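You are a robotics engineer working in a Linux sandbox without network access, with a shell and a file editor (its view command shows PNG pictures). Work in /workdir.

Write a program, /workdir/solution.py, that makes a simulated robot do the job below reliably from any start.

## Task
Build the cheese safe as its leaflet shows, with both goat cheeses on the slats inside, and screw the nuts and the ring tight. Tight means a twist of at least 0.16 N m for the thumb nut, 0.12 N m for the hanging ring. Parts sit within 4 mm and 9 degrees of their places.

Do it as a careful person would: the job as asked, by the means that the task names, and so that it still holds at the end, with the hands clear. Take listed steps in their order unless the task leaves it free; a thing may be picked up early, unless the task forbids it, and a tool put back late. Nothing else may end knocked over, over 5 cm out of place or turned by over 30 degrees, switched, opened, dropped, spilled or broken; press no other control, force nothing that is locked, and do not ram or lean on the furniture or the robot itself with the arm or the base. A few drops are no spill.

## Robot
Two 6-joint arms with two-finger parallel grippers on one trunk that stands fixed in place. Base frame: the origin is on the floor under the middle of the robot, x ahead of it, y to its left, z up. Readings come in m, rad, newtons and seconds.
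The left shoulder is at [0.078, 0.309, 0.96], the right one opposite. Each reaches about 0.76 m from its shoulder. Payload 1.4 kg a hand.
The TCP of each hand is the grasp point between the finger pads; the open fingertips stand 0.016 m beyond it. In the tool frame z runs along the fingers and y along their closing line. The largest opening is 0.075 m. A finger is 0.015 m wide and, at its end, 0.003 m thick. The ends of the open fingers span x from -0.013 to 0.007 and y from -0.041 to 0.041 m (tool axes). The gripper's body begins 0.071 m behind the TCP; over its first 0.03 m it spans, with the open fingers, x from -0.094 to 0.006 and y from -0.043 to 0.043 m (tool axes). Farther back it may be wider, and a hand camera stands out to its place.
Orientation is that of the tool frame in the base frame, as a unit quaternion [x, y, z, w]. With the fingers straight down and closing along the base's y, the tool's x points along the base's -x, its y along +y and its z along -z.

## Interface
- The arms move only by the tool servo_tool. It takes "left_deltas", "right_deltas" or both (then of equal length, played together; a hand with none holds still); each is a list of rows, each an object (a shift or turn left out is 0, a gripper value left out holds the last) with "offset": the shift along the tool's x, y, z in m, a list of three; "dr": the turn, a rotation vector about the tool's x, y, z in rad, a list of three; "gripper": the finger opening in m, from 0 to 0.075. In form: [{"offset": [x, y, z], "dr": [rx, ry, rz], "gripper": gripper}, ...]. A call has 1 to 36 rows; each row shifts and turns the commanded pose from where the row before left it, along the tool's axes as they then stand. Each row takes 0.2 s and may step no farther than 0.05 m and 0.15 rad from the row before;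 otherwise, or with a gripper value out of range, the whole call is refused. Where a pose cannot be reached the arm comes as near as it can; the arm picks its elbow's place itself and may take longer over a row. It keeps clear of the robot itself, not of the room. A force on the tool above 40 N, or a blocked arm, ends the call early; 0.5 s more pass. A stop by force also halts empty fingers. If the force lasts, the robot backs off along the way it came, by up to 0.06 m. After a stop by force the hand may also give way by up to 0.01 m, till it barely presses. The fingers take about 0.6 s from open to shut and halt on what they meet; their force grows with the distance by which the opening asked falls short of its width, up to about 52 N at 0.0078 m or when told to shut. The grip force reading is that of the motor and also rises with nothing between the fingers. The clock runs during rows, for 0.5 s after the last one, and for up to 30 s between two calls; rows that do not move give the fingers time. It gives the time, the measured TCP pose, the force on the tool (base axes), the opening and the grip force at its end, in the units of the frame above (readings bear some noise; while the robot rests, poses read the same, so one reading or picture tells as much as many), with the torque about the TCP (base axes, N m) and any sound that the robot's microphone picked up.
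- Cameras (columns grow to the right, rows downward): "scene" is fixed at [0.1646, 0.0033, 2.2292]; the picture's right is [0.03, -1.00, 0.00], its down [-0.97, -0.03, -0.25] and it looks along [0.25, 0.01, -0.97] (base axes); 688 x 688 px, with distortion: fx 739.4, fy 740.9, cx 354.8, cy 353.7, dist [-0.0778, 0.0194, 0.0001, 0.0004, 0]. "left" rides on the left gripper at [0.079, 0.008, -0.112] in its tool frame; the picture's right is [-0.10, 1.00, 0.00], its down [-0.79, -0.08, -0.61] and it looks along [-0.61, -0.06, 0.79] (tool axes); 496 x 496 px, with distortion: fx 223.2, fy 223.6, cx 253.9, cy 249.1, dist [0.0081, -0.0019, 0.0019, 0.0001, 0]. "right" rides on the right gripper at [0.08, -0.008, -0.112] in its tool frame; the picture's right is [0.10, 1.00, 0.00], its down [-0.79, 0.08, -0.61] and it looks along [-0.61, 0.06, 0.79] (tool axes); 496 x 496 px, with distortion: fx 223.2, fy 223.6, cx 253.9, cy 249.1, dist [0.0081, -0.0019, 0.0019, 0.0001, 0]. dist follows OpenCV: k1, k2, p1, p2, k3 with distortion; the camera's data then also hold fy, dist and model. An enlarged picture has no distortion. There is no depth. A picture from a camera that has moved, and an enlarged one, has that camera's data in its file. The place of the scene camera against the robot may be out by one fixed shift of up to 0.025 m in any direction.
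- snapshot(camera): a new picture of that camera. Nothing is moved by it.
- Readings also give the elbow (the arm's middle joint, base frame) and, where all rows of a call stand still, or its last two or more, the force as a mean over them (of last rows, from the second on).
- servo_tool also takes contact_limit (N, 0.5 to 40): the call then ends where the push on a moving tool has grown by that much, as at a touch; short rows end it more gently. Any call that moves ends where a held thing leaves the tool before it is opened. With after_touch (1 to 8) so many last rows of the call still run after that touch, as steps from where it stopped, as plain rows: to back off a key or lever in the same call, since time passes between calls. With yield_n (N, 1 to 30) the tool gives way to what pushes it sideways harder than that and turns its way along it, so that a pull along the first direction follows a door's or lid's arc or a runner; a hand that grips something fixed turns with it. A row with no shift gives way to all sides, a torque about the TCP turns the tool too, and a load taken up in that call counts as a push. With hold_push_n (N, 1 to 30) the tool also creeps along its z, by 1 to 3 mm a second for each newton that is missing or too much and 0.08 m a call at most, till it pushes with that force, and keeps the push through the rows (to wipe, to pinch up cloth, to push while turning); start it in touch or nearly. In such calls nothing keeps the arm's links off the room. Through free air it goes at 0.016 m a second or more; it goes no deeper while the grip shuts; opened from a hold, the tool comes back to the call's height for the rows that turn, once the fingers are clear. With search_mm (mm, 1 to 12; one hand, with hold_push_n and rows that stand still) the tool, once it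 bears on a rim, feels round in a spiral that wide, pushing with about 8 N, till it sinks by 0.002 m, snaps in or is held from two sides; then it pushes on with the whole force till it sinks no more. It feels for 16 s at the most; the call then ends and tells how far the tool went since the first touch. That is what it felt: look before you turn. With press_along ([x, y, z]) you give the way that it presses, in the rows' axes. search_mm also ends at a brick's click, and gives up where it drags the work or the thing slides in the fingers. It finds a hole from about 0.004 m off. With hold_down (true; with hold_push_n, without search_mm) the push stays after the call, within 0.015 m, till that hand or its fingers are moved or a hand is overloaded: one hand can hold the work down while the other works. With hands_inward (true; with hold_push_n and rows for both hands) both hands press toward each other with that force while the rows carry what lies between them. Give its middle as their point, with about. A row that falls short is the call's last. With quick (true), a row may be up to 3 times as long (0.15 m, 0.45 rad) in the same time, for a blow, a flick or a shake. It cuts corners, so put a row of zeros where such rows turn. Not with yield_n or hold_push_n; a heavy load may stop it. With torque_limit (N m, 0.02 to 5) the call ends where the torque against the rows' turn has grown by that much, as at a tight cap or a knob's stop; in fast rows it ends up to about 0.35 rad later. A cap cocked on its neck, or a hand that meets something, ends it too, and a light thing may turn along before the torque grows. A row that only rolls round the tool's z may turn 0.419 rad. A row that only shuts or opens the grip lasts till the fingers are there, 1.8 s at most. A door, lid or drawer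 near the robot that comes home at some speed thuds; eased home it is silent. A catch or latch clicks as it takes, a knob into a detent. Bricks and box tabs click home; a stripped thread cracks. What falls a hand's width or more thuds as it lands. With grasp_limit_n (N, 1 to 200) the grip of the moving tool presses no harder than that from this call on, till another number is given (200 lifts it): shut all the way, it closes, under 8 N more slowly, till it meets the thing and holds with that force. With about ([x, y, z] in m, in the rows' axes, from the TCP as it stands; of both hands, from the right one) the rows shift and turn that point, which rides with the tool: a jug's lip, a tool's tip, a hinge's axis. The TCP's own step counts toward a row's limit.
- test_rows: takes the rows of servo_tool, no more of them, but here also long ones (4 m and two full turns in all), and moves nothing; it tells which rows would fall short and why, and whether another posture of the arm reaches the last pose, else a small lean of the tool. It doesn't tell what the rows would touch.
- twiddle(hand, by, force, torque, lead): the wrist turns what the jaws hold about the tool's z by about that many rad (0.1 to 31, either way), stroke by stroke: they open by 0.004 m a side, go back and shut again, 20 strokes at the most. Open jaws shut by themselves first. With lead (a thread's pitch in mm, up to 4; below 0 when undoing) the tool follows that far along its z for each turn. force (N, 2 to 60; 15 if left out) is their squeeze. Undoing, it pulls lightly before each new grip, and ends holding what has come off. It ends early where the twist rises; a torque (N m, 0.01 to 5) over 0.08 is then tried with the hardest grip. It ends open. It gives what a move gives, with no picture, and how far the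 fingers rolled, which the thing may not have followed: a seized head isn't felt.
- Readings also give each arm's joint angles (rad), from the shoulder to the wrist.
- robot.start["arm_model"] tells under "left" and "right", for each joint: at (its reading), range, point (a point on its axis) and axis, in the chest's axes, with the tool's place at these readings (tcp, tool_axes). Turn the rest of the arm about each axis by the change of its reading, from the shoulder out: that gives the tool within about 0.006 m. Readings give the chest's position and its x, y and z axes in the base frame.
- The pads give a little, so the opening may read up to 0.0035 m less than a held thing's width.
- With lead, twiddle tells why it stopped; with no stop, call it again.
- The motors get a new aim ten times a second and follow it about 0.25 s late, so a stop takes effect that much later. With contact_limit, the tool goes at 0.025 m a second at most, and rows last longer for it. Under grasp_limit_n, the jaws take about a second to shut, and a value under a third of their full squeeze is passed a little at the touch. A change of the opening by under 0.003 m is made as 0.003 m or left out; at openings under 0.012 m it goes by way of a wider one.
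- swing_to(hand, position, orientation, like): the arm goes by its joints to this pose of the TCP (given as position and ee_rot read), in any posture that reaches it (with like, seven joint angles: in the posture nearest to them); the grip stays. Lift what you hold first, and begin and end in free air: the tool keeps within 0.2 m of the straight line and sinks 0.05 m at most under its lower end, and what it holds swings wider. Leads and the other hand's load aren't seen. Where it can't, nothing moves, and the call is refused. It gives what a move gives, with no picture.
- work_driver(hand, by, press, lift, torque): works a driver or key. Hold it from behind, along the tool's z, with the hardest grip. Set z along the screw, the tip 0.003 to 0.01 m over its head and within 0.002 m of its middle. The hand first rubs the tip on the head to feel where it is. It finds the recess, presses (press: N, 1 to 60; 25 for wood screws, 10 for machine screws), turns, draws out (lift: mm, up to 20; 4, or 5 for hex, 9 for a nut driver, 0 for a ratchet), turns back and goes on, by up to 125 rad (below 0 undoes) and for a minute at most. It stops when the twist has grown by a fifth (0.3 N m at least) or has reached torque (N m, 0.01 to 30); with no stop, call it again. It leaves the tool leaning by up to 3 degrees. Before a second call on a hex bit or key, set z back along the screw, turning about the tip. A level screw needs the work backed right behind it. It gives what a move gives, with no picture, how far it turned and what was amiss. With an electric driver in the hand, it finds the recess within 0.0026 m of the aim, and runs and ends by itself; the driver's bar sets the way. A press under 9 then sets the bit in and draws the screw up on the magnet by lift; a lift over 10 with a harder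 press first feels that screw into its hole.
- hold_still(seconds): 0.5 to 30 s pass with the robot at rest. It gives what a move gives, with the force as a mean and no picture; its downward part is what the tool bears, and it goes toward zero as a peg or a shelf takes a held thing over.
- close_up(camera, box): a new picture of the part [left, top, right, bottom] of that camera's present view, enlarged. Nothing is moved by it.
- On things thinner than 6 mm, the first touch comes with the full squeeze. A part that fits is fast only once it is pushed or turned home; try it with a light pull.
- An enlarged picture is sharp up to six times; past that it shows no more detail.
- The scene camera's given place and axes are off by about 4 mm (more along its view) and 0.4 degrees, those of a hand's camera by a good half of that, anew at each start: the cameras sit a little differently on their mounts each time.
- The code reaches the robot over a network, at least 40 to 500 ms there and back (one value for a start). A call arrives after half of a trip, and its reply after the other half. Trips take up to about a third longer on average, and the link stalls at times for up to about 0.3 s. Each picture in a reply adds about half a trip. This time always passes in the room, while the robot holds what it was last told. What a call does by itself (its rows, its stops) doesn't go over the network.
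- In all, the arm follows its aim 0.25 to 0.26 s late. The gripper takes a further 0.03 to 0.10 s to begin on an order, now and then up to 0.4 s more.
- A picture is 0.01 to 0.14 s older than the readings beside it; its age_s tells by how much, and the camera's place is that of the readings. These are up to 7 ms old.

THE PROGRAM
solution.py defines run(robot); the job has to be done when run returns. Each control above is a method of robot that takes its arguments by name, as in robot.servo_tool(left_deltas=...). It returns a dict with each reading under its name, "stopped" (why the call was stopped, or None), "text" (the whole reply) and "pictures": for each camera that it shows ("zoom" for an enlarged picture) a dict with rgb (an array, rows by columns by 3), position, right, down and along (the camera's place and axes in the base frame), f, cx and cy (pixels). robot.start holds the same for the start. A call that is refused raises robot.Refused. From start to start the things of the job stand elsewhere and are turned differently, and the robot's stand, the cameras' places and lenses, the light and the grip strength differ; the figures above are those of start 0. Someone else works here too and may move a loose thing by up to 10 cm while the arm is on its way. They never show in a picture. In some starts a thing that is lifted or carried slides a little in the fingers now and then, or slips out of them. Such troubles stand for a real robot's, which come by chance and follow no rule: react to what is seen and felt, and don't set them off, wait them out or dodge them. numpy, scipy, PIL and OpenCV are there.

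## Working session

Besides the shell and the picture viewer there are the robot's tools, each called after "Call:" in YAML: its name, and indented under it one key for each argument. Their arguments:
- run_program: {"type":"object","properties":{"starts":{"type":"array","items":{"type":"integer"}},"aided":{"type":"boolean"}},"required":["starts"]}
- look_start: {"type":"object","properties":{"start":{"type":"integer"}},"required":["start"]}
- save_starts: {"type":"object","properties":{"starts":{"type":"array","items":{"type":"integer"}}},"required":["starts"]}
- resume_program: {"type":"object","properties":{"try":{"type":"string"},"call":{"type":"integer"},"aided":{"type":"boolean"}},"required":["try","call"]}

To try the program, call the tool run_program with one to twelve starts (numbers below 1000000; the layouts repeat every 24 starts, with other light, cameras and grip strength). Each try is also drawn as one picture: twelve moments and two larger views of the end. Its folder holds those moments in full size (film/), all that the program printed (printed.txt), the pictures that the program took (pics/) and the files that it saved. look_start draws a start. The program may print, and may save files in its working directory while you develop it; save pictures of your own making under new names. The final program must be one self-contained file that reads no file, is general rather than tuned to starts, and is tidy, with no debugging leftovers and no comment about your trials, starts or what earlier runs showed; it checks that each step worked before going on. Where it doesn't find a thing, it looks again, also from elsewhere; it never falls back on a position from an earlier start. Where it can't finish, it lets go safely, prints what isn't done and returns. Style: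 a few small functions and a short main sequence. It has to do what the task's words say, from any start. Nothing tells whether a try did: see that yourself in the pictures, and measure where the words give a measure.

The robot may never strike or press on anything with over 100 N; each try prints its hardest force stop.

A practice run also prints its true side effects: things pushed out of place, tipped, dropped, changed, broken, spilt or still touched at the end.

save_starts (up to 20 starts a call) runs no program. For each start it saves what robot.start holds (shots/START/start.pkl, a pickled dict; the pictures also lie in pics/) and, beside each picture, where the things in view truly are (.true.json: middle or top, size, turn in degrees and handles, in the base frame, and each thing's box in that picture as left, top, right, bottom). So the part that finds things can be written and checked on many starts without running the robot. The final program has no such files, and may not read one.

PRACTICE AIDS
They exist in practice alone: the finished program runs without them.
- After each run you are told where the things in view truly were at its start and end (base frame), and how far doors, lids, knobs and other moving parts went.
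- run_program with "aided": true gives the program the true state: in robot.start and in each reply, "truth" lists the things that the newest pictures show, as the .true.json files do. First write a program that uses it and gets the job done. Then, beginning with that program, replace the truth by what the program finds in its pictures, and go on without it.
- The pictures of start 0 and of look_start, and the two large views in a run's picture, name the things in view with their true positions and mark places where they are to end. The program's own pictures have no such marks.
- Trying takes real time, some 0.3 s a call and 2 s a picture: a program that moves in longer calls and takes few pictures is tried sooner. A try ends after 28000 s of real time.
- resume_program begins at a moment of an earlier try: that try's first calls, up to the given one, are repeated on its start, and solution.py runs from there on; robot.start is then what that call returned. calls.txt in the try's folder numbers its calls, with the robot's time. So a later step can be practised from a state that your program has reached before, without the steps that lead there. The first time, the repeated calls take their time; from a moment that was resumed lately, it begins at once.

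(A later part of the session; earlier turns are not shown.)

```bash
cd /workdir; cat src/g_grips.py src/h_cell.py
```

```text
# ---------------------------------------------------------------- grips, and chains of them

def yaws(count, span=2 * np.pi):
    return np.array([turn(k * span / count * EZ) for k in range(count)])


def flipped(turns, axis, height):
    return np.r_[turns, turns @ turn(np.pi * unit(axis), height * MM * EZ)]


# The turns that leave each part as it is.
SAME = dict(slat=yaws(2), cheese=flipped(yaws(24), EX, 15.7), post=flipped(yaws(1), EX + EY, 50), panel=flipped(yaws(2), EX, 49.5),
            roof=yaws(4), nut=yaws(24), ring=yaws(2))
# Where each part is pinched: x and z of the spot, closing line, width, how far past the TCP the spot lies (mm), and a cost.
PINCHES = dict(
    slat=[(x, z, EY, 12, 11, (x / 28) ** 2 + (z - 9) / 5) for x in (-46, -22, 0, 22, 46) for z in (9, 11, 12.5)],
    cheese=[(0, z, EY, 56, 5, (z - 17) / 10) for z in (17, 22)],
    post=[(0, z, side * EY, 26, 9, cost) for z, cost in ((3, 1.5), (12, 0), (26, 0), (50, 0.5), (74, 0), (88, 0), (97, 1.5)) for side in SIGNS],
    peg=[(0, z, EY, 34, depth, (z - 86) / 8 + (depth - 8) / 4) for z in (86, 91, 95) for depth in (8, 11)],
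    panel=[(x, 91, EY, 6, 7, abs(x) / 80) for x in (-42, -20, 0, 20, 42)],
    roof=[(0, z, R[:3, 1], 36, 9, (z - 23) / 10) for z in (23, 25.5) for R in yaws(6, np.pi / 2)],
    nut=[(0, z, EY, 24, 11.5, abs(z - 9.5) / 4) for z in (4, 9.5, 11, 12.5)],
    ring=[(0, z, axis, 26, 11, 0.3) for z in (5, 7.5) for axis in (EX, EY)] + [(0, 30, EX, 35.5, depth, 0.5) for depth in (8, 13)]
    + [(0, 42, EY, 6, 5, 0)])
REST_TURNS = dict(post=range(0, 360, 30), ring=range(0, 360, 45), slat=range(0, 180, 20), roof=range(0, 90, 30))
HOVER = 0.04


@functools.cache
def grips(kind):
    """The tool poses, in the part's frame, that hold it without the hand touching it elsewhere."""
    found = []
    for x, z, axis, width, depth, cost in PINCHES[kind]:
        upright = pose(vec(x, 0, z) * MM, np.array([np.cross(EZ, axis), axis, -EZ]).T)
        tools = np.array([upright @ turn(angle * EY) @ pose(-depth * MM * EZ) for angle in np.arange(0, 360, 3.75 if kind in ("nut", "peg") else 7.5) * DEG])
        clear = gaps(hand_shape(round(width) + 6), tools, [Body(kind, np.eye(4))]) > 1.5 * MM
        found += [(tool, width * MM, cost) for tool in tools[clear]]
    return SimpleNamespace(**dict(zip(("tools", "widths", "costs"), map(np.array, zip(*found)))))


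def tightness(room, scale):
    return np.where(room > 0.15 * scale, 3 * np.exp(-np.maximum(room, 0) / scale), np.inf)


def grips_on(cell, part):
    """The grips to reckon with: all of them, or the one in which a hand has the part."""
    if part.parent in cell.arms:
        return SimpleNamespace(tools=inverse(part.local)[None], widths=vec(part.parent.width), costs=vec(0))
    return grips(part.kind)


class Spot:
    """A pose at which a part is taken or left, with the cost of each grip there, by arm and equal turn."""

    def __init__(self, cell, part, T, rise=HOVER, after=None, turns=None, pinches=None):
        self.cell, self.part, self.T, self.after, self.checked = cell, part, T, after or self, False
        self.grips = pinches or grips_on(cell, part)
        self.tools = (T @ (SAME[part.kind] if turns is None else turns))[:, None] @ self.grips.tools
        self.postures = np.array([arm.posture(self.tools) for arm in cell.arms])
        self.lifted = np.array([arm.posture(shifted(self.tools, rise * EZ)) for arm in cell.arms])
        self.dislike = np.array([self.grips.costs / 2 + 0.5 * (1 + self.tools[..., 2, 2]) + self.ill_luck(arm) for arm in cell.arms])
        self.costs = self.dislike + tightness(np.minimum(leeway(self.postures), leeway(self.lifted)), 0.1)
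        self.costs[[part.parent is cell.other(arm) for arm in cell.arms]] = np.inf
        self.rough = self.costs + tightness(table_gaps(hand_shape(40), self.tools), 4 * MM)

    @property
    def cost(self):
        return (self.costs if self.checked else self.rough).min(1)

    def ill_luck(self, arm):
        """Counts against tool poses like those at which something has gone wrong."""
        return sum(2 * np.exp(-np.square((self.tools - tool) * (2, 2, 2, 25)).sum((-1, -2))) for tool in arm.mishaps)

    def check(self, things=None):
        """Adds what it costs to pass close by the other things."""
        if self.checked:
            return self
        others = [body for body in things or self.cell.things if body is not self.part] + self.cell.trunk
        self.costs[~np.isfinite(self.rough)], self.checked = np.inf, True
        for (number, arm), width in itertools.product(enumerate(self.cell.arms), np.unique(self.grips.widths)):
            some = np.isfinite(self.costs[number]) & (self.grips.widths == width)
            if some.any():
                hand = hand_shape(round(width / MM) + 12)
                room = np.minimum(*(clearance(arm, postures[number][some], others, hand) for postures in (self.postures, self.lifted)))
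                self.costs[number][some] += tightness(room, 4 * MM)
        return self


def free_places(cell, part, count=10):
    """Places on the table with room for the part, spread out, and outside the ground that is kept free."""
    half = (part.shape.high - part.shape.low)[:2] / 2
    grid = np.array([(x, y, TABLE_Z) for x in np.arange(0.25, 0.62, 0.02) for y in np.arange(-0.54, 0.55, 0.02)])
    taken = np.vstack([carry(body.T, body.shape.skin[::3]) for body in cell.things + cell.kept_free if body is not part])
    room, inset = cKDTree(taken[:, :2]).query(grid[:, :2])[0], cell.inset(grid)
    merit = np.minimum(room - np.linalg.norm(half), 0.07) + 0.4 * np.minimum(inset, 0.1) - 0.12 * grid[:, 0] - 0.03 * np.abs(grid[:, 1])
    merit[(room < 0.025 + half.min()) | (inset < 0.04 + half.max())] = -np.inf
    places = []
    while len(places) < count and merit.max() > -np.inf:
        places.append(grid[merit.argmax()])
        merit[np.linalg.norm(grid - places[-1], axis=1) < 0.075] = -np.inf
    return places


def rest_spots(cell, part, drop=0.0, sideways=False):
    """Where a part may be let go, that far over the table, to be taken anew. A ring that is let go at a slant settles upright."""
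    others = [body for body in cell.things + cell.kept_free if body is not part]
    if part.kind == "panel":
        slots = [cell.loose("rack")[0].T @ pose(vec(0, y, z) * MM + drop * EZ) for y, z in RACK_SLOTS]
        return [Spot(cell, part, T) for T in slots if gaps(part.shape, T[None], [body for body in others if body.kind == "panel"])[0] > 0.01]
    rests = [(resting(part.kind), yaw) for yaw in REST_TURNS.get(part.kind, [0])]
    if sideways and part.kind in ("post", "cheese", "nut"):
        rests += [(resting(part.kind, np.pi / 2 * EY), yaw) for yaw in range(0, 360, 45)]
    spots = []
    for place, (rest, yaw) in itertools.product(free_places(cell, part), rests):
        frame = flat(*place[:2], yaw * DEG, TABLE_Z + drop)
        if gaps(part.shape, (frame @ rest)[None], others)[0] < 0.015:
            continue
        spots.append(Spot(cell, part, frame @ rest))
        if part.kind == "ring":
            upright = spots[-1]
            spots += [Spot(cell, part, frame @ resting("ring", slant * DEG * EX), after=upright) for slant in (-18, -25)]
            spots += [Spot(cell, part, frame @ LOOKS["ring"][1][0][0])]
    return spots


def cheapest_chain(sources, rests, goals, direct=True):
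    """The cheapest chain of spots from a source to a goal, with one grip from each to the next."""
    spots, first, last = sources + rests + goals, len(sources), len(sources) + len(rests)
    arrive, leave = (np.array([spot.cost.ravel() for spot in some]) for some in (spots, [spot.after for spot in spots]))
    costs = np.array([(row + arrive).min(1) + 3 for row in leave])
    while True:
        costs[:, :first] = costs[last:] = np.inf
        costs[:first, last:] += 0 if direct else np.inf
        path = cheapest_path(costs, range(first), range(last, len(spots)))
        unchecked = [k for k in path or () if not (spots[k].checked and spots[k].after.checked) and (direct or k < last)]
        if not unchecked:
            return ([spots[k] for k in path], costs[path[:-1], path[1:]].sum()) if path else (None, np.inf)
        for k in unchecked:
            spots[k].check()
            spots[k].after.check()
            arrive[k], leave[k] = spots[k].cost.ravel(), spots[k].after.cost.ravel()
            costs[k], costs[:, k] = (leave[k] + arrive).min(1) + 3, (leave + arrive[k]).min(1) + 3


def first_leg(cell, parts, ends, direct=True):
    """The next carry that brings one of the parts nearer to one of the end spots, or there if one grip does."""
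    sources = [Spot(cell, part, part.T) for part in parts]
    chain, cost = cheapest_chain(sources, [], ends) if direct else (None, np.inf)
    if cost > 9.5:
        overturned = all(part.kind == "nut" and tilt_of(part.T) > 1 for part in parts)
        chain, cost = cheapest_chain(sources, rest_spots(cell, parts[0], sideways=overturned), ends, direct)
    return chain and leg_between(cell, *chain[:2], ends)


def leg_between(cell, source, target, ends):
    """The arm, hold and final pose with which a part best goes from one spot to another."""
    costs = source.cost + target.cost
    number, grip = np.unravel_index(costs.argmin(), costs.shape)
    here, there = (spot.tools[spot.costs[number, :, grip].argmin(), grip] for spot in (source, target))
    hold, width = inverse(source.part.T) @ here, source.grips.widths[grip]
    trace("leg", source.part.kind, cell.arms[number].name, target in ends, round(costs.min(), 1), "pitch", *(round(np.arccos(min(1, -T[2, 2])) / DEG) for T in (here, there)))
    return SimpleNamespace(part=source.part, arm=cell.arms[number], hold=hold, width=width, gap=min(width + 15 * MM, 0.075),
                           target=there @ inverse(hold), goal=ends.index(target) if target in ends else None, cost=costs.min())


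def held_leg(cell, arm, ends):
    """The carry for a part that is in the hand already: to one of the end spots if its hold allows, or else to a rest."""
    for drop, sideways in ((0, False), (0.004, False), (0, True), (0.012, True), (0.025, True)):
        spots = [spot.check() for some in (ends, rest_spots(cell, arm.held, drop, sideways)) for spot in sorted(some, key=lambda spot: spot.cost.min())[:25]]
        if any(spot.cost.min() < np.inf for spot in spots):
            target = min(spots, key=lambda spot: spot.cost.min() + 4 * (spot not in ends))
            there = target.tools[target.costs[cell.arms.index(arm), :, 0].argmin(), 0]
            trace("held leg", arm.held.kind, arm.name, round(target.cost.min(), 1), target in ends, drop)
            return SimpleNamespace(part=arm.held, arm=arm, target=there @ arm.held.local, goal=ends.index(target) if target in ends else None)
    raise Failed(f"no place for the {arm.held.kind}")

# ---------------------------------------------------------------- the robot at its table

STOCK = dict(leaflet=1, roof=1, base=1, rack=1, post=4, cheese=2, slat=4, nut=4, ring=1)


class Cell:
    """The robot, the things that it knows of, and the plain moves and looks."""

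    def __init__(self, robot):
        self.robot, self.belief, self.things, self.kept_free = robot, Belief(), [], []
        self.arms = [Arm(robot, name, self.belief) for name in ("left", "right")]
        self.scene = self.belief.add(Camera(robot, "scene"), spread(15, 0.35))
        self.trunk, self.floor = [Body("robot", np.eye(4), shape=shape) for shape in TRUNK], Body("room", flat(0, 0), shape=FLOOR)
        self.stock = [self.belief.add(Body(kind, np.eye(4)), spread(1, 1)) for kind, count in STOCK.items() for _ in range(count)]
        self.base = next(body for body in self.stock if body.kind == "base")
        self.edge, self.ends, self.upset = 0.0, (-1.0, 1.0), False
        for arm in self.arms:
            arm.park = min((arm.park + (more * arm.side, 0, 0, 0, 0, 0) for more in (0, 0.3, 0.6)), key=lambda q: hides(arm, q, self.scene))
        self.troubles = (Failed, robot.Refused, ValueError, LookupError, cv2.error)

    def measure_table(self, view):
        edge, *self.ends = table_bounds(view, self.bodies())
        self.edge = min([edge] + [body.p[0] for body in self.things])
        self.floor.local = flat(self.edge, 0)

    def inset(self, points):
        """How far these points lie inside the table's outline."""
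        return np.min([points[..., 0] - self.edge, points[..., 1] - self.ends[0], self.ends[1] - points[..., 1]], 0)

    @property
    def safe(self):
        return [self.base] + [body for body in self.things if body.seat is not None]

    def other(self, arm):
        return self.arms[arm is self.arms[0]]

    def bodies(self):
        return self.things + self.trunk + [self.floor] + [body for arm in self.arms for body in arm.bodies]

    def obstacles(self, arm):
        return [body for body in self.things if body is not arm.held] + self.trunk + self.other(arm).bodies

    def loose(self, kind):
        return [body for body in self.things if body.kind == kind and body.seat is None]

    def unpack_rack(self):
        """From now on the panels count as things of their own."""
        rack, = self.loose("rack")
        rack.shape = EMPTY_RACK
        for y, z in RACK_SLOTS:
            panel = self.belief.add(Body("panel", pose(vec(0, y, z) * MM), rack), spread((1.5, 0.7, 0.2), (0.7, 0.2, 0.3)))
            self.belief.attach(panel, None)
            self.things.append(panel)
            self.stock.append(panel)

    def send(self, rows, **options):
        """Plays rows, given by arm, and tells why they were stopped. An arm may fall a little short of their end, but no more."""
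        count = max(map(len, rows.values()))
        for first in range(0, count, 36):
            deltas = {arm.name + "_deltas": (own + [{}] * (count - len(own)))[first:first + 36] for arm, own in rows.items()}
            reply = self.robot.servo_tool(**deltas, **options)
            for arm in self.arms:
                arm.read(reply)
            trace("sent", rows, reply)
            if cut := reply["stopped"] or "out of reach" in reply["text"]:
                break
        lags = {arm: difference(arm.aim, arm.reading) for arm in rows}
        for arm, lag in lags.items():
            arm.aim = arm.reading if cut else nudged(arm.aim, 0.3 * np.clip(lag, -spread(2, 0.5), spread(2, 0.5)))
            if arm.held:
                self.belief.loosen(arm.held, spread(0.3, 0.3))
        if cut and not reply["stopped"] and any((np.abs(lag) > spread(12, 6)).any() for lag in lags.values()):
            raise Failed("an arm does not get where it should")
        return reply["stopped"]

    def move(self, arm, postures, speed=1.0, gap=None):
        """Takes the arm through postures in free air; the fingers go to gap on the way."""
        if leeway(np.array(postures)).min() < -0.08:
            raise Failed(f"the {arm.name} arm does not reach that far")
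        rows = arm.rows(postures, speed) + [{}, {}]
        if gap is not None:
            rows[0]["gripper"] = gap
        stopped = self.send({arm: rows})
        if arm.has_lost:
            raise Failed(f"the {arm.held.kind} has slipped out")
        if stopped:
            raise Failed(f"the {arm.name} arm was stopped: {stopped}")

    def slide(self, arm, tool, speed=0.5, gap=None):
        self.move(arm, arm.line(tool), speed, gap)

    def travel(self, arm, goal, gap=None):
        """Goes to a posture by a free way; the other arm gives way if it has to."""
        arm.hand.shape = arm.hand.shape if gap is None else hand_shape(round(gap / MM))
        way = route(self, arm, goal)
        if way is None and not self.other(arm).parked:
            self.park(self.other(arm))
            way = route(self, arm, goal)
        if way is None:
            raise Failed(f"no free way for the {arm.name} arm")
        if np.abs(np.array(way) - arm.q).max() > 0.01 or gap is not None:
            self.move(arm, way, 0.8 if arm.held else 1.0, gap)

    def park(self, arm):
        """Takes the arm out of the way; a hand that holds something stays over the table."""
        aside = arm.tool(np.r_[0.2 * arm.side, arm.q[1:]])
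        goals = [arm.posture(shifted(aside, rise * EZ)) for rise in (0, 0.06, 0.12)] if arm.held else [arm.park] * (not arm.parked)
        for goal in goals:
            if leeway(goal) > 0 and (way := route(self, arm, goal)) is not None:
                return self.move(arm, way)

    def make_room(self, arm, tools):
        """Sends the other arm away if it is near the hand at any of these poses."""
        if clearance(arm, arm.posture(np.array(tools)), self.other(arm).bodies, hand_shape(75)).min() < FAR - MM:
            self.park(self.other(arm))

    def jostle(self, *bodies):
        """Allows for what carrying or touching may have done to these bodies."""
        for body in bodies:
            self.belief.loosen(body, on_table(1.5, 0.5) * (1, 1, 0, 0, 0, 1) if body is self.base else spread(1.2, 1.2))

    def refit(self, views, subjects, together):
        """Corrects what is believed by these pictures, and gives the merit of each subject that they show."""
        belief, bodies, step = self.belief, self.bodies(), np.zeros(len(self.belief.P))
        for group in [subjects] if together else [[body] for body in subjects]:
            if max(stray(belief, view, group[0]) for view in views) > 10 * MM:
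                rough = rough_step(belief, views, group, bodies)
                belief.nudge(rough)
                step += rough
        belief.nudge(-step)
        pairs = fit(belief, views, [body for body in self.things if body.kind != "leaflet"], bodies, first_step=step)
        scores = {body: merit(pairs, views, body, bodies) for body in subjects}
        trace("look", self, views, subjects, list(scores.values()), False)
        return {body: score for body, score in scores.items() if score is not None}

    def settle(self, views, subjects, together=False):
        """Tells whether the subjects are about where they are believed to be, and learns from the pictures if so.
        Where one fits worse than it did, it is tried whether it has shifted, on the table or between the fingers."""
        belief, before = self.belief, self.belief.state()
        trace("before", self, views, subjects)
        start, scores = before, self.refit(views, subjects, together)
        for body in [body for body in scores if scores[body] < body.merit - 0.12 and not together]:
            best, local = belief.state(), body.local
            belief.restore(start)
            if body.parent in self.arms:
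                belief.loosen(body, spread((7, 0.5, 7), (1.5, 7, 1.5)), body.parent.T[:3, :3])
            else:
                belief.loosen(body, on_table(8, 4) if body.seat is None else spread(3, 3))
            loosened, trial = belief.state(), self.refit(views, subjects, together)
            if trial.get(body, 0) > max(scores.get(body, 0) + 0.04 + 10 * body.way_from(local), 1.15):
                start, scores = loosened, trial
                trace("shifted", body.kind)
            else:
                belief.restore(best)
        judged = [score for body, score in scores.items() if body is not subjects[0].parent or subjects[0] not in scores]
        if (np.median if together else min)(judged or [not together]) < 0.9:
            belief.restore(before)
            return False
        for body, score in scores.items():
            body.merit = score
        return True

    def relocate(self, views, subjects, guesses, doubt, axes=np.eye(3), least=1.1):
        """Fits the first subject anew from each guess, with the others riding on it. Keeps the best fit if it is good.
        In a hand, a fit counts for less the farther the part would have moved."""
        before, results, body, local = self.belief.state(), [], subjects[0], subjects[0].local
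        for T, share in itertools.product(guesses, (1, 0.25)):
            self.belief.put(body, T, body.parent, share * doubt, axes)
            score = np.median(list(self.refit(views, subjects, True).values()) or [0])
            score -= min(5 * body.way_from(local), 0.2) * (body.parent in self.arms)
            results.append((score * stands_free(body, body.T, [other for other in self.things if other not in subjects]), self.belief.state()))
            self.belief.restore(before)
        score, state = best_of(results)
        trace("relocated", body.kind, *[float(result[0]) for result in results])
        if score > least:
            self.belief.restore(state)
        return score > least

    def find_in_hand(self, views, part, least=1.1):
        """Finds out how a part lies between the fingers: it may have turned or slid, and a post held by its corners may have twisted."""
        tool, size = part.parent.T, part.shape.high - part.shape.low
        askew = wrap(np.arctan2(*(tool[:3, 1] @ part.T[:3, 1::-1])), np.pi / 2)
        twists = (0, askew, askew - np.sign(askew) * np.pi / 2) if part.kind == "post" and abs(askew) > 8 * DEG else (0,)
        guesses = [turn(angle * DEG * tool[:3, 1], tool[:3, 3]) @ part.T @ turn(twist * EZ) for twist in twists for angle in (0, 15, -15, 30, -30, 50, -50, 80, -80)]
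        guesses += [shifted(part.T, share * size.max() * part.T[:3, size.argmax()]) for share in (0.11, -0.11, 0.22, -0.22)]
        return self.relocate(views, [part], guesses, spread((8, 2, 8), (3, 8, 3)), tool[:3, :3], least)

    def expect(self, cameras, subjects, points=None):
        """Takes a close picture of the subjects with each camera; they have to be about where they are believed to be."""
        points = np.vstack([carry(body.T, body.shape.corners) for body in subjects]) if points is None else points
        part, held = subjects[0], subjects[0].parent in self.arms
        for _ in range(2):
            views, usual = [camera.zoom(points, 0.17 if camera is self.scene else 0.45) for camera in cameras], min(part.merit - 0.1, 1.45)
            fits = self.settle(views, subjects)
            if held and (part.merit < usual or not fits) and self.find_in_hand(views, part, max(fits * part.merit + 0.08, 1.2)):
                fits = self.settle(views, subjects)
            if fits and (part.merit > (1.0 if part.kind == "cheese" else 1.12) or not held):
                if part.kind == "post" and any([read_grooves(self.belief, view, part, self.bodies()) for view in views]):
                    raise Failed("the post's grooves face another way")
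                return
        part.merit = 0
        raise Failed(f"the {part.kind} is not where it should be")
```

```bash
cd /workdir; cat src/i_survey.py src/j_carry.py
```

```text
# ---------------------------------------------------------------- taking stock

TABLE_CORNERS = np.array([(x, y, TABLE_Z) for x in (0.15, 1.0) for y in (-0.7, 0.65)])


def missing(cell):
    return [body for body in cell.stock if body not in cell.things]


def find_safe(cell):
    """Checks that the safe stands where it stood, and looks for it round that place if it does not."""
    view = cell.scene.zoom(carry(cell.base.T, cell.base.shape.corners * 1.2), 0.17)
    cell.belief.loosen(cell.base, on_table(3, 1.5) * (1, 1, 0, 0, 0, 1))
    if not cell.settle([view], cell.safe, together=True):
        view = cell.scene.zoom(carry(cell.base.T, cell.base.shape.corners * (2.2, 2.2, 1)))
        guesses = [shifted(cell.base.T, (x, y, 0)) for x, y in itertools.product((-0.06, 0, 0.06), repeat=2)]
        if not cell.relocate([view], cell.safe, guesses, on_table(25, 10)):
            raise Failed("the safe is not found")


def ways_to_lie(part, place, level):
    return [flat(*place[:2], yaw_of(part.T) + yaw * DEG, level) @ rest for rest, step, span in LOOKS[part.kind][1] for yaw in range(0, span, max(step, 45))]


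def find_on_table(cell):
    find(cell, cell.scene.zoom(TABLE_CORNERS), missing(cell), 1.08)


def find_on_safe(cell):
    """Looks for the parts that were last on the safe or over it: near that place, at several levels and turned about."""
    for part in missing(cell):
        if part.kind in SEATS and np.abs(carry(inverse(cell.base.T), part.p)[:2]).max() < 0.12:
            view = cell.scene.zoom(part.p + 0.09 * np.array(CORNERS), 0.17)
            below = part.p + vec(0, 0, 0.02) + 0.01 * np.array([*CORNERS, 0 * EZ])
            levels = {round(point[2] - cast(cell.things, point, -EZ[None])[0][0], 2) for point in below}
            guesses = [part.T] + [T for level in levels for T in ways_to_lie(part, part.p, level)]
            cell.things.append(part)
            if not cell.relocate([view], [part], guesses, spread((12, 12, 4), (5, 5, 12))):
                cell.things.remove(part)


def inspect(cell, part):
    """Finds out by a look from the side how a part lies that has turned up. Tells whether it is there at all."""
    middle, cameras = carry(part.T, part.shape.middle), [cell.scene]
    points = middle + (part.shape.reach + 0.01) * unit(RANDOM.normal(size=(30, 3)) * (1, 1, 0.5))
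    for arm in sorted(cell.arms, key=lambda arm: -arm.side * middle[1]):
        posture = None if arm.held else viewpoint(cell, arm, np.maximum(points, (-9, -9, middle[2])), 0.18 + part.shape.reach, middle - cell.scene.p)
        if posture is not None and len(cameras) == 1:
            cell.travel(arm, posture)
            cameras.insert(0, arm.camera)
    views, part.merit = [camera.zoom(points, 0.17 if camera is cell.scene else 0.3) for camera in cameras], 0
    if cell.settle(views, [part]) and part.merit > 1.45 and part.kind != "nut":
        return True
    guesses = [part.T] + ways_to_lie(part, middle, TABLE_Z + max(table_gaps(part.shape, part.T), 0))
    return cell.relocate(views, [part], guesses, spread((6, 6, 2), (4, 4, 15)), least=1.22)


def look_round(cell, arm, spot, rise=0.1):
    """A wide look at a spot of the table with a hand's camera: it tells the arm's errors and shows hidden parts."""
    posture = viewpoint(cell, arm, spot + 0.08 * np.array(CORNERS) + rise * EZ, 0.3, lowest=0.22)
    if posture is None:
        return
    cell.travel(arm, posture)
    view, bodies = arm.camera.zoom(spot, 1.0), cell.bodies()
    if arm.camera.white is None:
        arm.camera.white = table_white(view, bodies)
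    subjects = [body for body in cell.things if in_view(view, body) and body.kind != "leaflet"]
    if subjects and cell.settle([view], subjects, together=True):
        for post in cell.loose("post"):
            read_grooves(cell.belief, view, post, bodies)
        find(cell, view, missing(cell))


def search(cell):
    """Looks for missing parts with the hands' cameras: where they last were, then all over the table."""
    wanted = [body for body in missing(cell) if body.kind != "leaflet"]
    spots = [body.p * (1, 1, 0) for body in wanted if body.p.any()]
    spots += [vec(cell.edge + x, y, 0) for y in (-0.1, 0.1, -0.3, 0.3, -0.52, 0.5) for x in (0.06, 0.26, 0.44)]
    for spot in spots:
        if any(body not in cell.things for body in wanted) and not any(arm.held for arm in cell.arms):
            look_round(cell, cell.arms[int(spot[1] < 0)], spot + TABLE_Z * EZ, 0.03)


def find_missing(cell):
    """Tries one way after another to find what is missing, and inspects each loose part that turns up."""
    for way in (find_on_table, find_on_safe, search):
        if wanted := missing(cell):
            way(cell)
        for part in [part for part in wanted if part in cell.things and part.kind in SEATS and seat_of(cell, part) is None]:
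            if not inspect(cell, part):
                cell.things.remove(part)
        for arm in cell.arms:
            cell.park(arm)


def unfinished(cell):
    """The parts that are in no hand and belong to a step which is not done."""
    return [part for part in cell.things if part.kind in undone(cell) and part.parent not in cell.arms and not part.tight]


def take_stock(cell):
    """With the arms out of the way, checks that each thing is in its place and finds those that are not."""
    for arm in cell.arms:
        cell.park(arm)
    if cell.base not in cell.things:
        return
    find_safe(cell)
    for part in unfinished(cell):
        if not (part.merit and cell.settle([cell.scene.zoom(carry(part.T, part.shape.corners), 0.17)], [part])):
            cell.things.remove(part)
            trace("gone", part.kind, part.p * 1e3)
    find_missing(cell)
    cell.things += [part for part in missing(cell) if part.seat is not None]
    for part in unfinished(cell):
        part.merit = 2.0
        note_seated(cell, part)


def first_survey(cell):
    """Finds all things in the scene picture, and checks them with the hands' cameras."""
    for arm in cell.arms:
        cell.park(arm)
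    view = cell.scene.zoom(TABLE_CORNERS)
    cell.scene.white = table_white(view, cell.bodies())
    cell.measure_table(view)
    find(cell, view, missing(cell))
    for arm in cell.arms:
        for ahead, aside in ((0.25, 0.1), (0.15, 0.35), (0.2, -0.05)):
            look_round(cell, arm, vec(cell.edge + ahead, aside * arm.side, TABLE_Z))
        cell.park(arm)
    cell.measure_table(view)
    find_missing(cell)
    if not (cell.loose("base") and cell.loose("rack")):
        raise Failed("the base or the rack is not found")
    cell.unpack_rack()
    return True


# ---------------------------------------------------------------- taking, carrying and fitting parts

SEATS = dict(
    slat=[pose((0, y, 26.3 * MM)) for y in NOTCHES],
    cheese=[pose(vec(0, side * 33.4, 38.3) * MM) for side in SIGNS],
    post=[pose((corner * 78.1 + 20 * EZ) * MM, rotation((k + 2) * np.pi / 2 * EZ)) for k, corner in enumerate(CORNERS)],
    panel=[turn(k * np.pi / 2 * EZ) @ pose(vec(0, 78.1, 20) * MM) for k in range(4)],
    roof=[pose(120 * MM * EZ)],
    nut=[pose((corner * 78.1 + 132 * EZ) * MM) for corner in CORNERS],
    ring=[pose(149 * MM * EZ)])
# How far over its seat a part first meets what guides it, and how well it has to be lined up there.
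ENTRY = dict(slat=0.004, cheese=0.0, post=0.12, panel=0.1, roof=0.02, nut=0.008, ring=0.008)
# How far over its seat a part is brought before it is lined up.
ABOVE = dict(slat=0.022, cheese=0.02, post=0.14, panel=0.125, roof=0.04, nut=0.025, ring=0.025)
LEEWAY = dict(slat=spread((2.5, 1.2, 2.5), (3, 1.5, 0.8)), cheese=spread(2, 3), post=spread((1.3, 1.3, 2.5), (0.8, 0.8, 1.5)),
              panel=spread((1.3, 1, 2.5), (0.8, 0.6, 0.6)), roof=spread((1.3, 1.3, 2.5), (0.8, 0.8, 0.5)),
              nut=spread((0.6, 0.6, 1.5), (1.5, 1.5, 30)), ring=spread((0.6, 0.6, 1.5), (1.5, 1.5, 10)))
# The stretches of the way down (mm over the seat), and whether the part has to find an opening in them.
STRETCHES = dict(slat=[(8, -1, True)], cheese=[(5, 0, False)], post=[(124, 113, True), (113, 14, False), (14, 4, True), (4, -1, False)],
                 panel=[(104, 94, True), (94, 50, False), (50, -1, False)], roof=[(24, 13, True), (13, -1, False)])
SQUEEZE = dict(cheese=4)


def line_up(cell, arm, wanted, look, leeway, tries=3):
    """Looks and corrects till the tool, or the part that it holds, is at the pose wanted."""
    for _ in range(tries):
        look()
        mover = arm.held or arm
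        error = difference(mover.T, wanted())
        trace("line up", error / spread(1, 1))
        if (np.abs(error) < leeway).all():
            return True
        cell.slide(arm, wanted() @ inverse(mover.T) @ arm.T)
    return False


def lift_of(cell, part):
    """How far a part has to go straight up to be free of the safe, or of the table."""
    height = table_gaps(part.shape, part.T)
    if np.abs(carry(inverse(cell.base.T), part.p)[:2]).max() > 0.1:
        return np.clip(2 * HOVER - height, 0, HOVER)
    return max(0, SEATS[part.kind][0][2, 3] + ABOVE[part.kind] - height)


def take(cell, leg):
    arm, part = leg.arm, leg.part
    hover = max(HOVER, carry(part.T, part.shape.corners)[:, 2].max() + 0.025 - (part.T @ leg.hold)[2, 3])
    look = functools.partial(cell.expect, [arm.camera], [part])
    cell.make_room(arm, [part.T @ leg.hold])
    come_down(cell, arm, lambda: part.T @ leg.hold, hover, leg.gap, look, spread((5, 4, 8), 4))
    line_up(cell, arm, lambda: part.T @ leg.hold, look, spread(1.5, 2), 2)
    off = difference(part.T @ leg.hold, arm.T)
    if (np.abs(off) > spread(6, 8)).any():
        raise Failed(f"the hand does not get to the {part.kind}")
    cell.send({arm: [dict(gripper=0.0), {}]}, grasp_limit_n=SQUEEZE.get(part.kind, 200))
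    if not leg.width - 5 * MM < arm.gap < leg.gap - 11 * MM:
        raise Failed(f"the fingers missed the {part.kind}")
    cell.belief.put(part, arm.T @ inverse(nudged(leg.hold, off * (1, 0, 1, 0, 1, 0))), arm, spread((2, 0.4, 2), (0.7, 1.5, 0.7)), arm.T[:3, :3])
    arm.held, arm.width, part.merit = part, leg.width, 2.0
    draw_back(cell, arm, lift_of(cell, part))


def way_out(cell, arm, tool, height):
    """The move that takes the hand straight up from a pose; where the arm is too short for that, at a slant or with a turn."""
    asides, best = [unit(way * (1, 1, 0)) for way in (-tool[:3, 2], arm.shoulder - tool[:3, 3])], (-np.inf, None)
    for lean, aside, twist in itertools.product((0, 0.2, 0.5, 0.9), asides, (0, 0.25, -0.25)):
        move = shifted(turn(twist * EZ, tool[:3, 3]), height * (EZ + lean * aside))
        way = arm.line(move @ tool, tool, 0.006)
        room = clearance(arm, way, cell.obstacles(arm)).min() if lean or twist else FAR
        best = best_of([best, (min(leeway(way).min(), 0) + 50 * min(room - MM, 0), move)])
        if best[0] == 0:
            break
    return best[1]


def draw_back(cell, arm, height):
    cell.slide(arm, way_out(cell, arm, arm.T, height) @ arm.T)


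def come_down(cell, arm, wanted, height, gap, look, leeway):
    """Brings the tool over the pose wanted, lines it up there, and lowers it."""
    arm.errand, arm.hand.shape = wanted(), hand_shape(round((gap or arm.gap) / MM))
    over = way_out(cell, arm, wanted(), height)
    cell.travel(arm, arm.posture(over @ wanted()), gap)
    line_up(cell, arm, lambda: over @ wanted() @ (arm.held.local if arm.held else np.eye(4)), look, leeway)
    cell.slide(arm, wanted())


def open_and_rise(cell, arm, part):
    """Opens the fingers a little and draws them up and away from a part."""
    cell.send({arm: [dict(gripper=min(arm.gap + 12 * MM, 0.075))]})
    draw_back(cell, arm, max(0.03, carry(part.T, part.shape.corners)[:, 2].max() + 0.03 - arm.p[2]))


def let_go(cell, arm):
    part, arm.held = arm.held, None
    cell.belief.attach(part, None)
    open_and_rise(cell, arm, part)


def set_down(cell, arm, target):
    part = arm.held
    arm.errand = target @ inverse(part.local)
    look = functools.partial(cell.expect, [arm.camera, cell.scene], [part])
    cell.make_room(arm, [arm.errand])
    cell.travel(arm, arm.posture(shifted(arm.errand, 0.03 * EZ)))
    cell.jostle(part)
    look()
    if part.kind == "panel":
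        lower(cell, arm, lambda rise: shifted(target, rise * EZ), look, 0.02, 0.008, True)
    tool = shifted(target, -1.5 * MM * EZ) @ inverse(part.local)
    cell.slide(arm, shifted(tool, -min(table_gaps(arm.hand.shape, tool) + MM, 0) * EZ), 0.3)
    let_go(cell, arm)
    if part.kind == "ring" and tilt_of(target) < 0.6:
        cell.belief.put(part, flat(*part.p[:2], yaw_of(part.T)), None, on_table(3, 10))
    else:
        fall = table_gaps(part.shape, part.T) - RACK_SLOTS[0][1] * MM * (part.kind == "panel")
        cell.belief.put(part, shifted(part.T, -fall * EZ), None, spread((2, 2, 1), (1, 1, 3)))
    part.merit = 2.0
    cell.expect([arm.camera], [part])


def empty_hands(cell):
    for arm in cell.arms:
        if arm.held:
            set_down(cell, arm, held_leg(cell, arm, []).target)


def watch(cell, arm, target):
    """Brings the other hand's camera to a side view of a seat. Gives the cameras to look with, and the points to frame."""
    part, other = arm.held, cell.other(arm)
    points = np.r_[carry(part.T, part.shape.corners), carry(shifted(target, ENTRY[part.kind] / 2 * EZ), part.shape.corners)]
    below = Body("robot", target @ inverse(part.local), shape=arm.hand.shape)
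    posture = viewpoint(cell, other, points[::max(len(points) // 40, 1)], 0.27, part.p - arm.camera.p, [below])
    if posture is None:
        return [arm.camera, cell.scene]
    cell.travel(other, posture)
    return [arm.camera, other.camera]


def offer(cell, arm, seat):
    """Carries the held part over its seat. Gives its pose at a height over the seat, and a way to look at it."""
    part, entry = arm.held, ENTRY[arm.held.kind]

    def over(rise):
        return shifted(cell.base.T @ seat, rise * EZ)

    def look():
        cell.expect(cameras, [part, cell.base], np.r_[carry(part.T, part.shape.corners), carry(over(entry - 0.04), part.shape.corners)])

    arm.errand = over(0) @ inverse(part.local)
    cell.make_room(arm, [over(rise) @ inverse(part.local) for rise in (0, entry)])
    cell.travel(arm, arm.posture(over(ABOVE[part.kind]) @ inverse(part.local)))
    cell.jostle(part)
    part.merit = 2.0
    cameras = watch(cell, arm, over(0))
    line_up(cell, arm, lambda: over(ABOVE[part.kind]), look, spread(6, 3), 2)
    return over, look


def circling(first, last, radius):
    """Poses that sink from one to the other and circle a little meanwhile, so that a part slips off a rim."""
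    shares = np.linspace(0, 1, 15)[1:]
    swings = radius * np.sin(np.pi * shares ** 1.5)[:, None] * np.c_[np.cos(14 * shares), np.sin(14 * shares), np.sin(9 * shares)]
    return [shifted(between(first, last, min(2.5 * share, 1)), swing * (1, 1, 0)) @ turn(5 * swing * EZ) for share, swing in zip(shares, swings)]


def lower(cell, arm, over, look, high, low, guided):
    """One stretch of the way down. Where the part catches on a rim, it is lifted, lined up and aimed more to the other side."""
    part, aside = arm.held, np.zeros(3)
    for attempt in range(6):
        if attempt or high > ENTRY[part.kind]:
            cell.slide(arm, shifted(over(high), aside) @ inverse(part.local))
            line_up(cell, arm, lambda: shifted(over(high), aside), look, LEEWAY[part.kind], 3)
        if clearance(arm, arm.posture(over(low) @ inverse(part.local))[None], cell.obstacles(arm), arm.hand.shape)[0] < -3 * MM:
            raise Failed(f"the {part.kind} has turned too far between the fingers")
        if guided or attempt:
            way = circling(part.T, shifted(over(low), aside), (1.2 + 0.5 * attempt) * MM)
            cell.move(arm, arm.posture(np.array(way) @ inverse(part.local)))
        else:
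            cell.slide(arm, over(low) @ inverse(part.local), 0.25)
        cell.jostle(part, cell.base)
        look()
        off = part.p - over(max(low, 0))[:3, 3]
        trace("lowered", part.kind, low, difference(over(low), part.T) / spread(1, 1), arm.force)
        if off[2] < (1.5 * MM if part.kind == "slat" else 3.3 * MM if guided or low <= 0 or arm.force[2] > 4 else 5 * MM):
            return
        aside = np.clip(aside - np.clip(off, -1.3 * MM, 1.3 * MM), -2.5 * MM, 2.5 * MM) * (1, 1, 0)
    raise Failed(f"the {part.kind} does not go in")


def insert(cell, arm, seat):
    """Lowers the held part into its seat and lets it go."""
    part = arm.held
    over, look = offer(cell, arm, seat)
    for high, low, guided in STRETCHES[part.kind]:
        lower(cell, arm, over, look, high * MM, low * MM, guided)
    let_go(cell, arm)
    cell.belief.put(part, over(0), cell.base, spread((1.5, 1.5, 0.7), (0.7, 0.7, 2)))


def seat_of(cell, part):
    """The number of the seat in which a part sits, or on whose thread it stands; None if there is none."""
    for number, seat in enumerate(SEATS[part.kind]):
        for same in SAME[part.kind]:
            off = difference(cell.base.T @ seat, part.T @ same)
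            off[2] = max(off[2] - 6 * MM, 0) if part.kind in KNURL else off[2]
            off[0] *= 0.1 if part.kind == "panel" else 1
            off[5] *= part.kind not in ("cheese", *KNURL)
            if np.linalg.norm(off[:3]) < 3.5 * MM and np.linalg.norm(off[3:]) < 8 * DEG:
                return number
    return None


def note_seated(cell, part):
    """Tells whether a part is in a seat; if so, it rides with the base from now on. The grooves leave a panel just one place."""
    part.seat = seat_of(cell, part)
    cell.belief.attach(part, None if part.seat is None else cell.base)
    if part.kind == "panel" and part.seat is not None:
        cell.belief.put(part, cell.base.T @ SEATS["panel"][part.seat], cell.base, spread(1, 0.7))
    return part.seat is not None


def open_seats(cell, kind):
    """The free seats of a kind that come next: the far ones first."""
    taken = [body.seat for body in cell.things if body.kind == kind]
    ahead = {k: (cell.base.T @ seat)[0, 3] for k, seat in enumerate(SEATS[kind]) if k not in taken}
    return [k for k in ahead if ahead[k] > max(ahead.values()) - 0.04]
```

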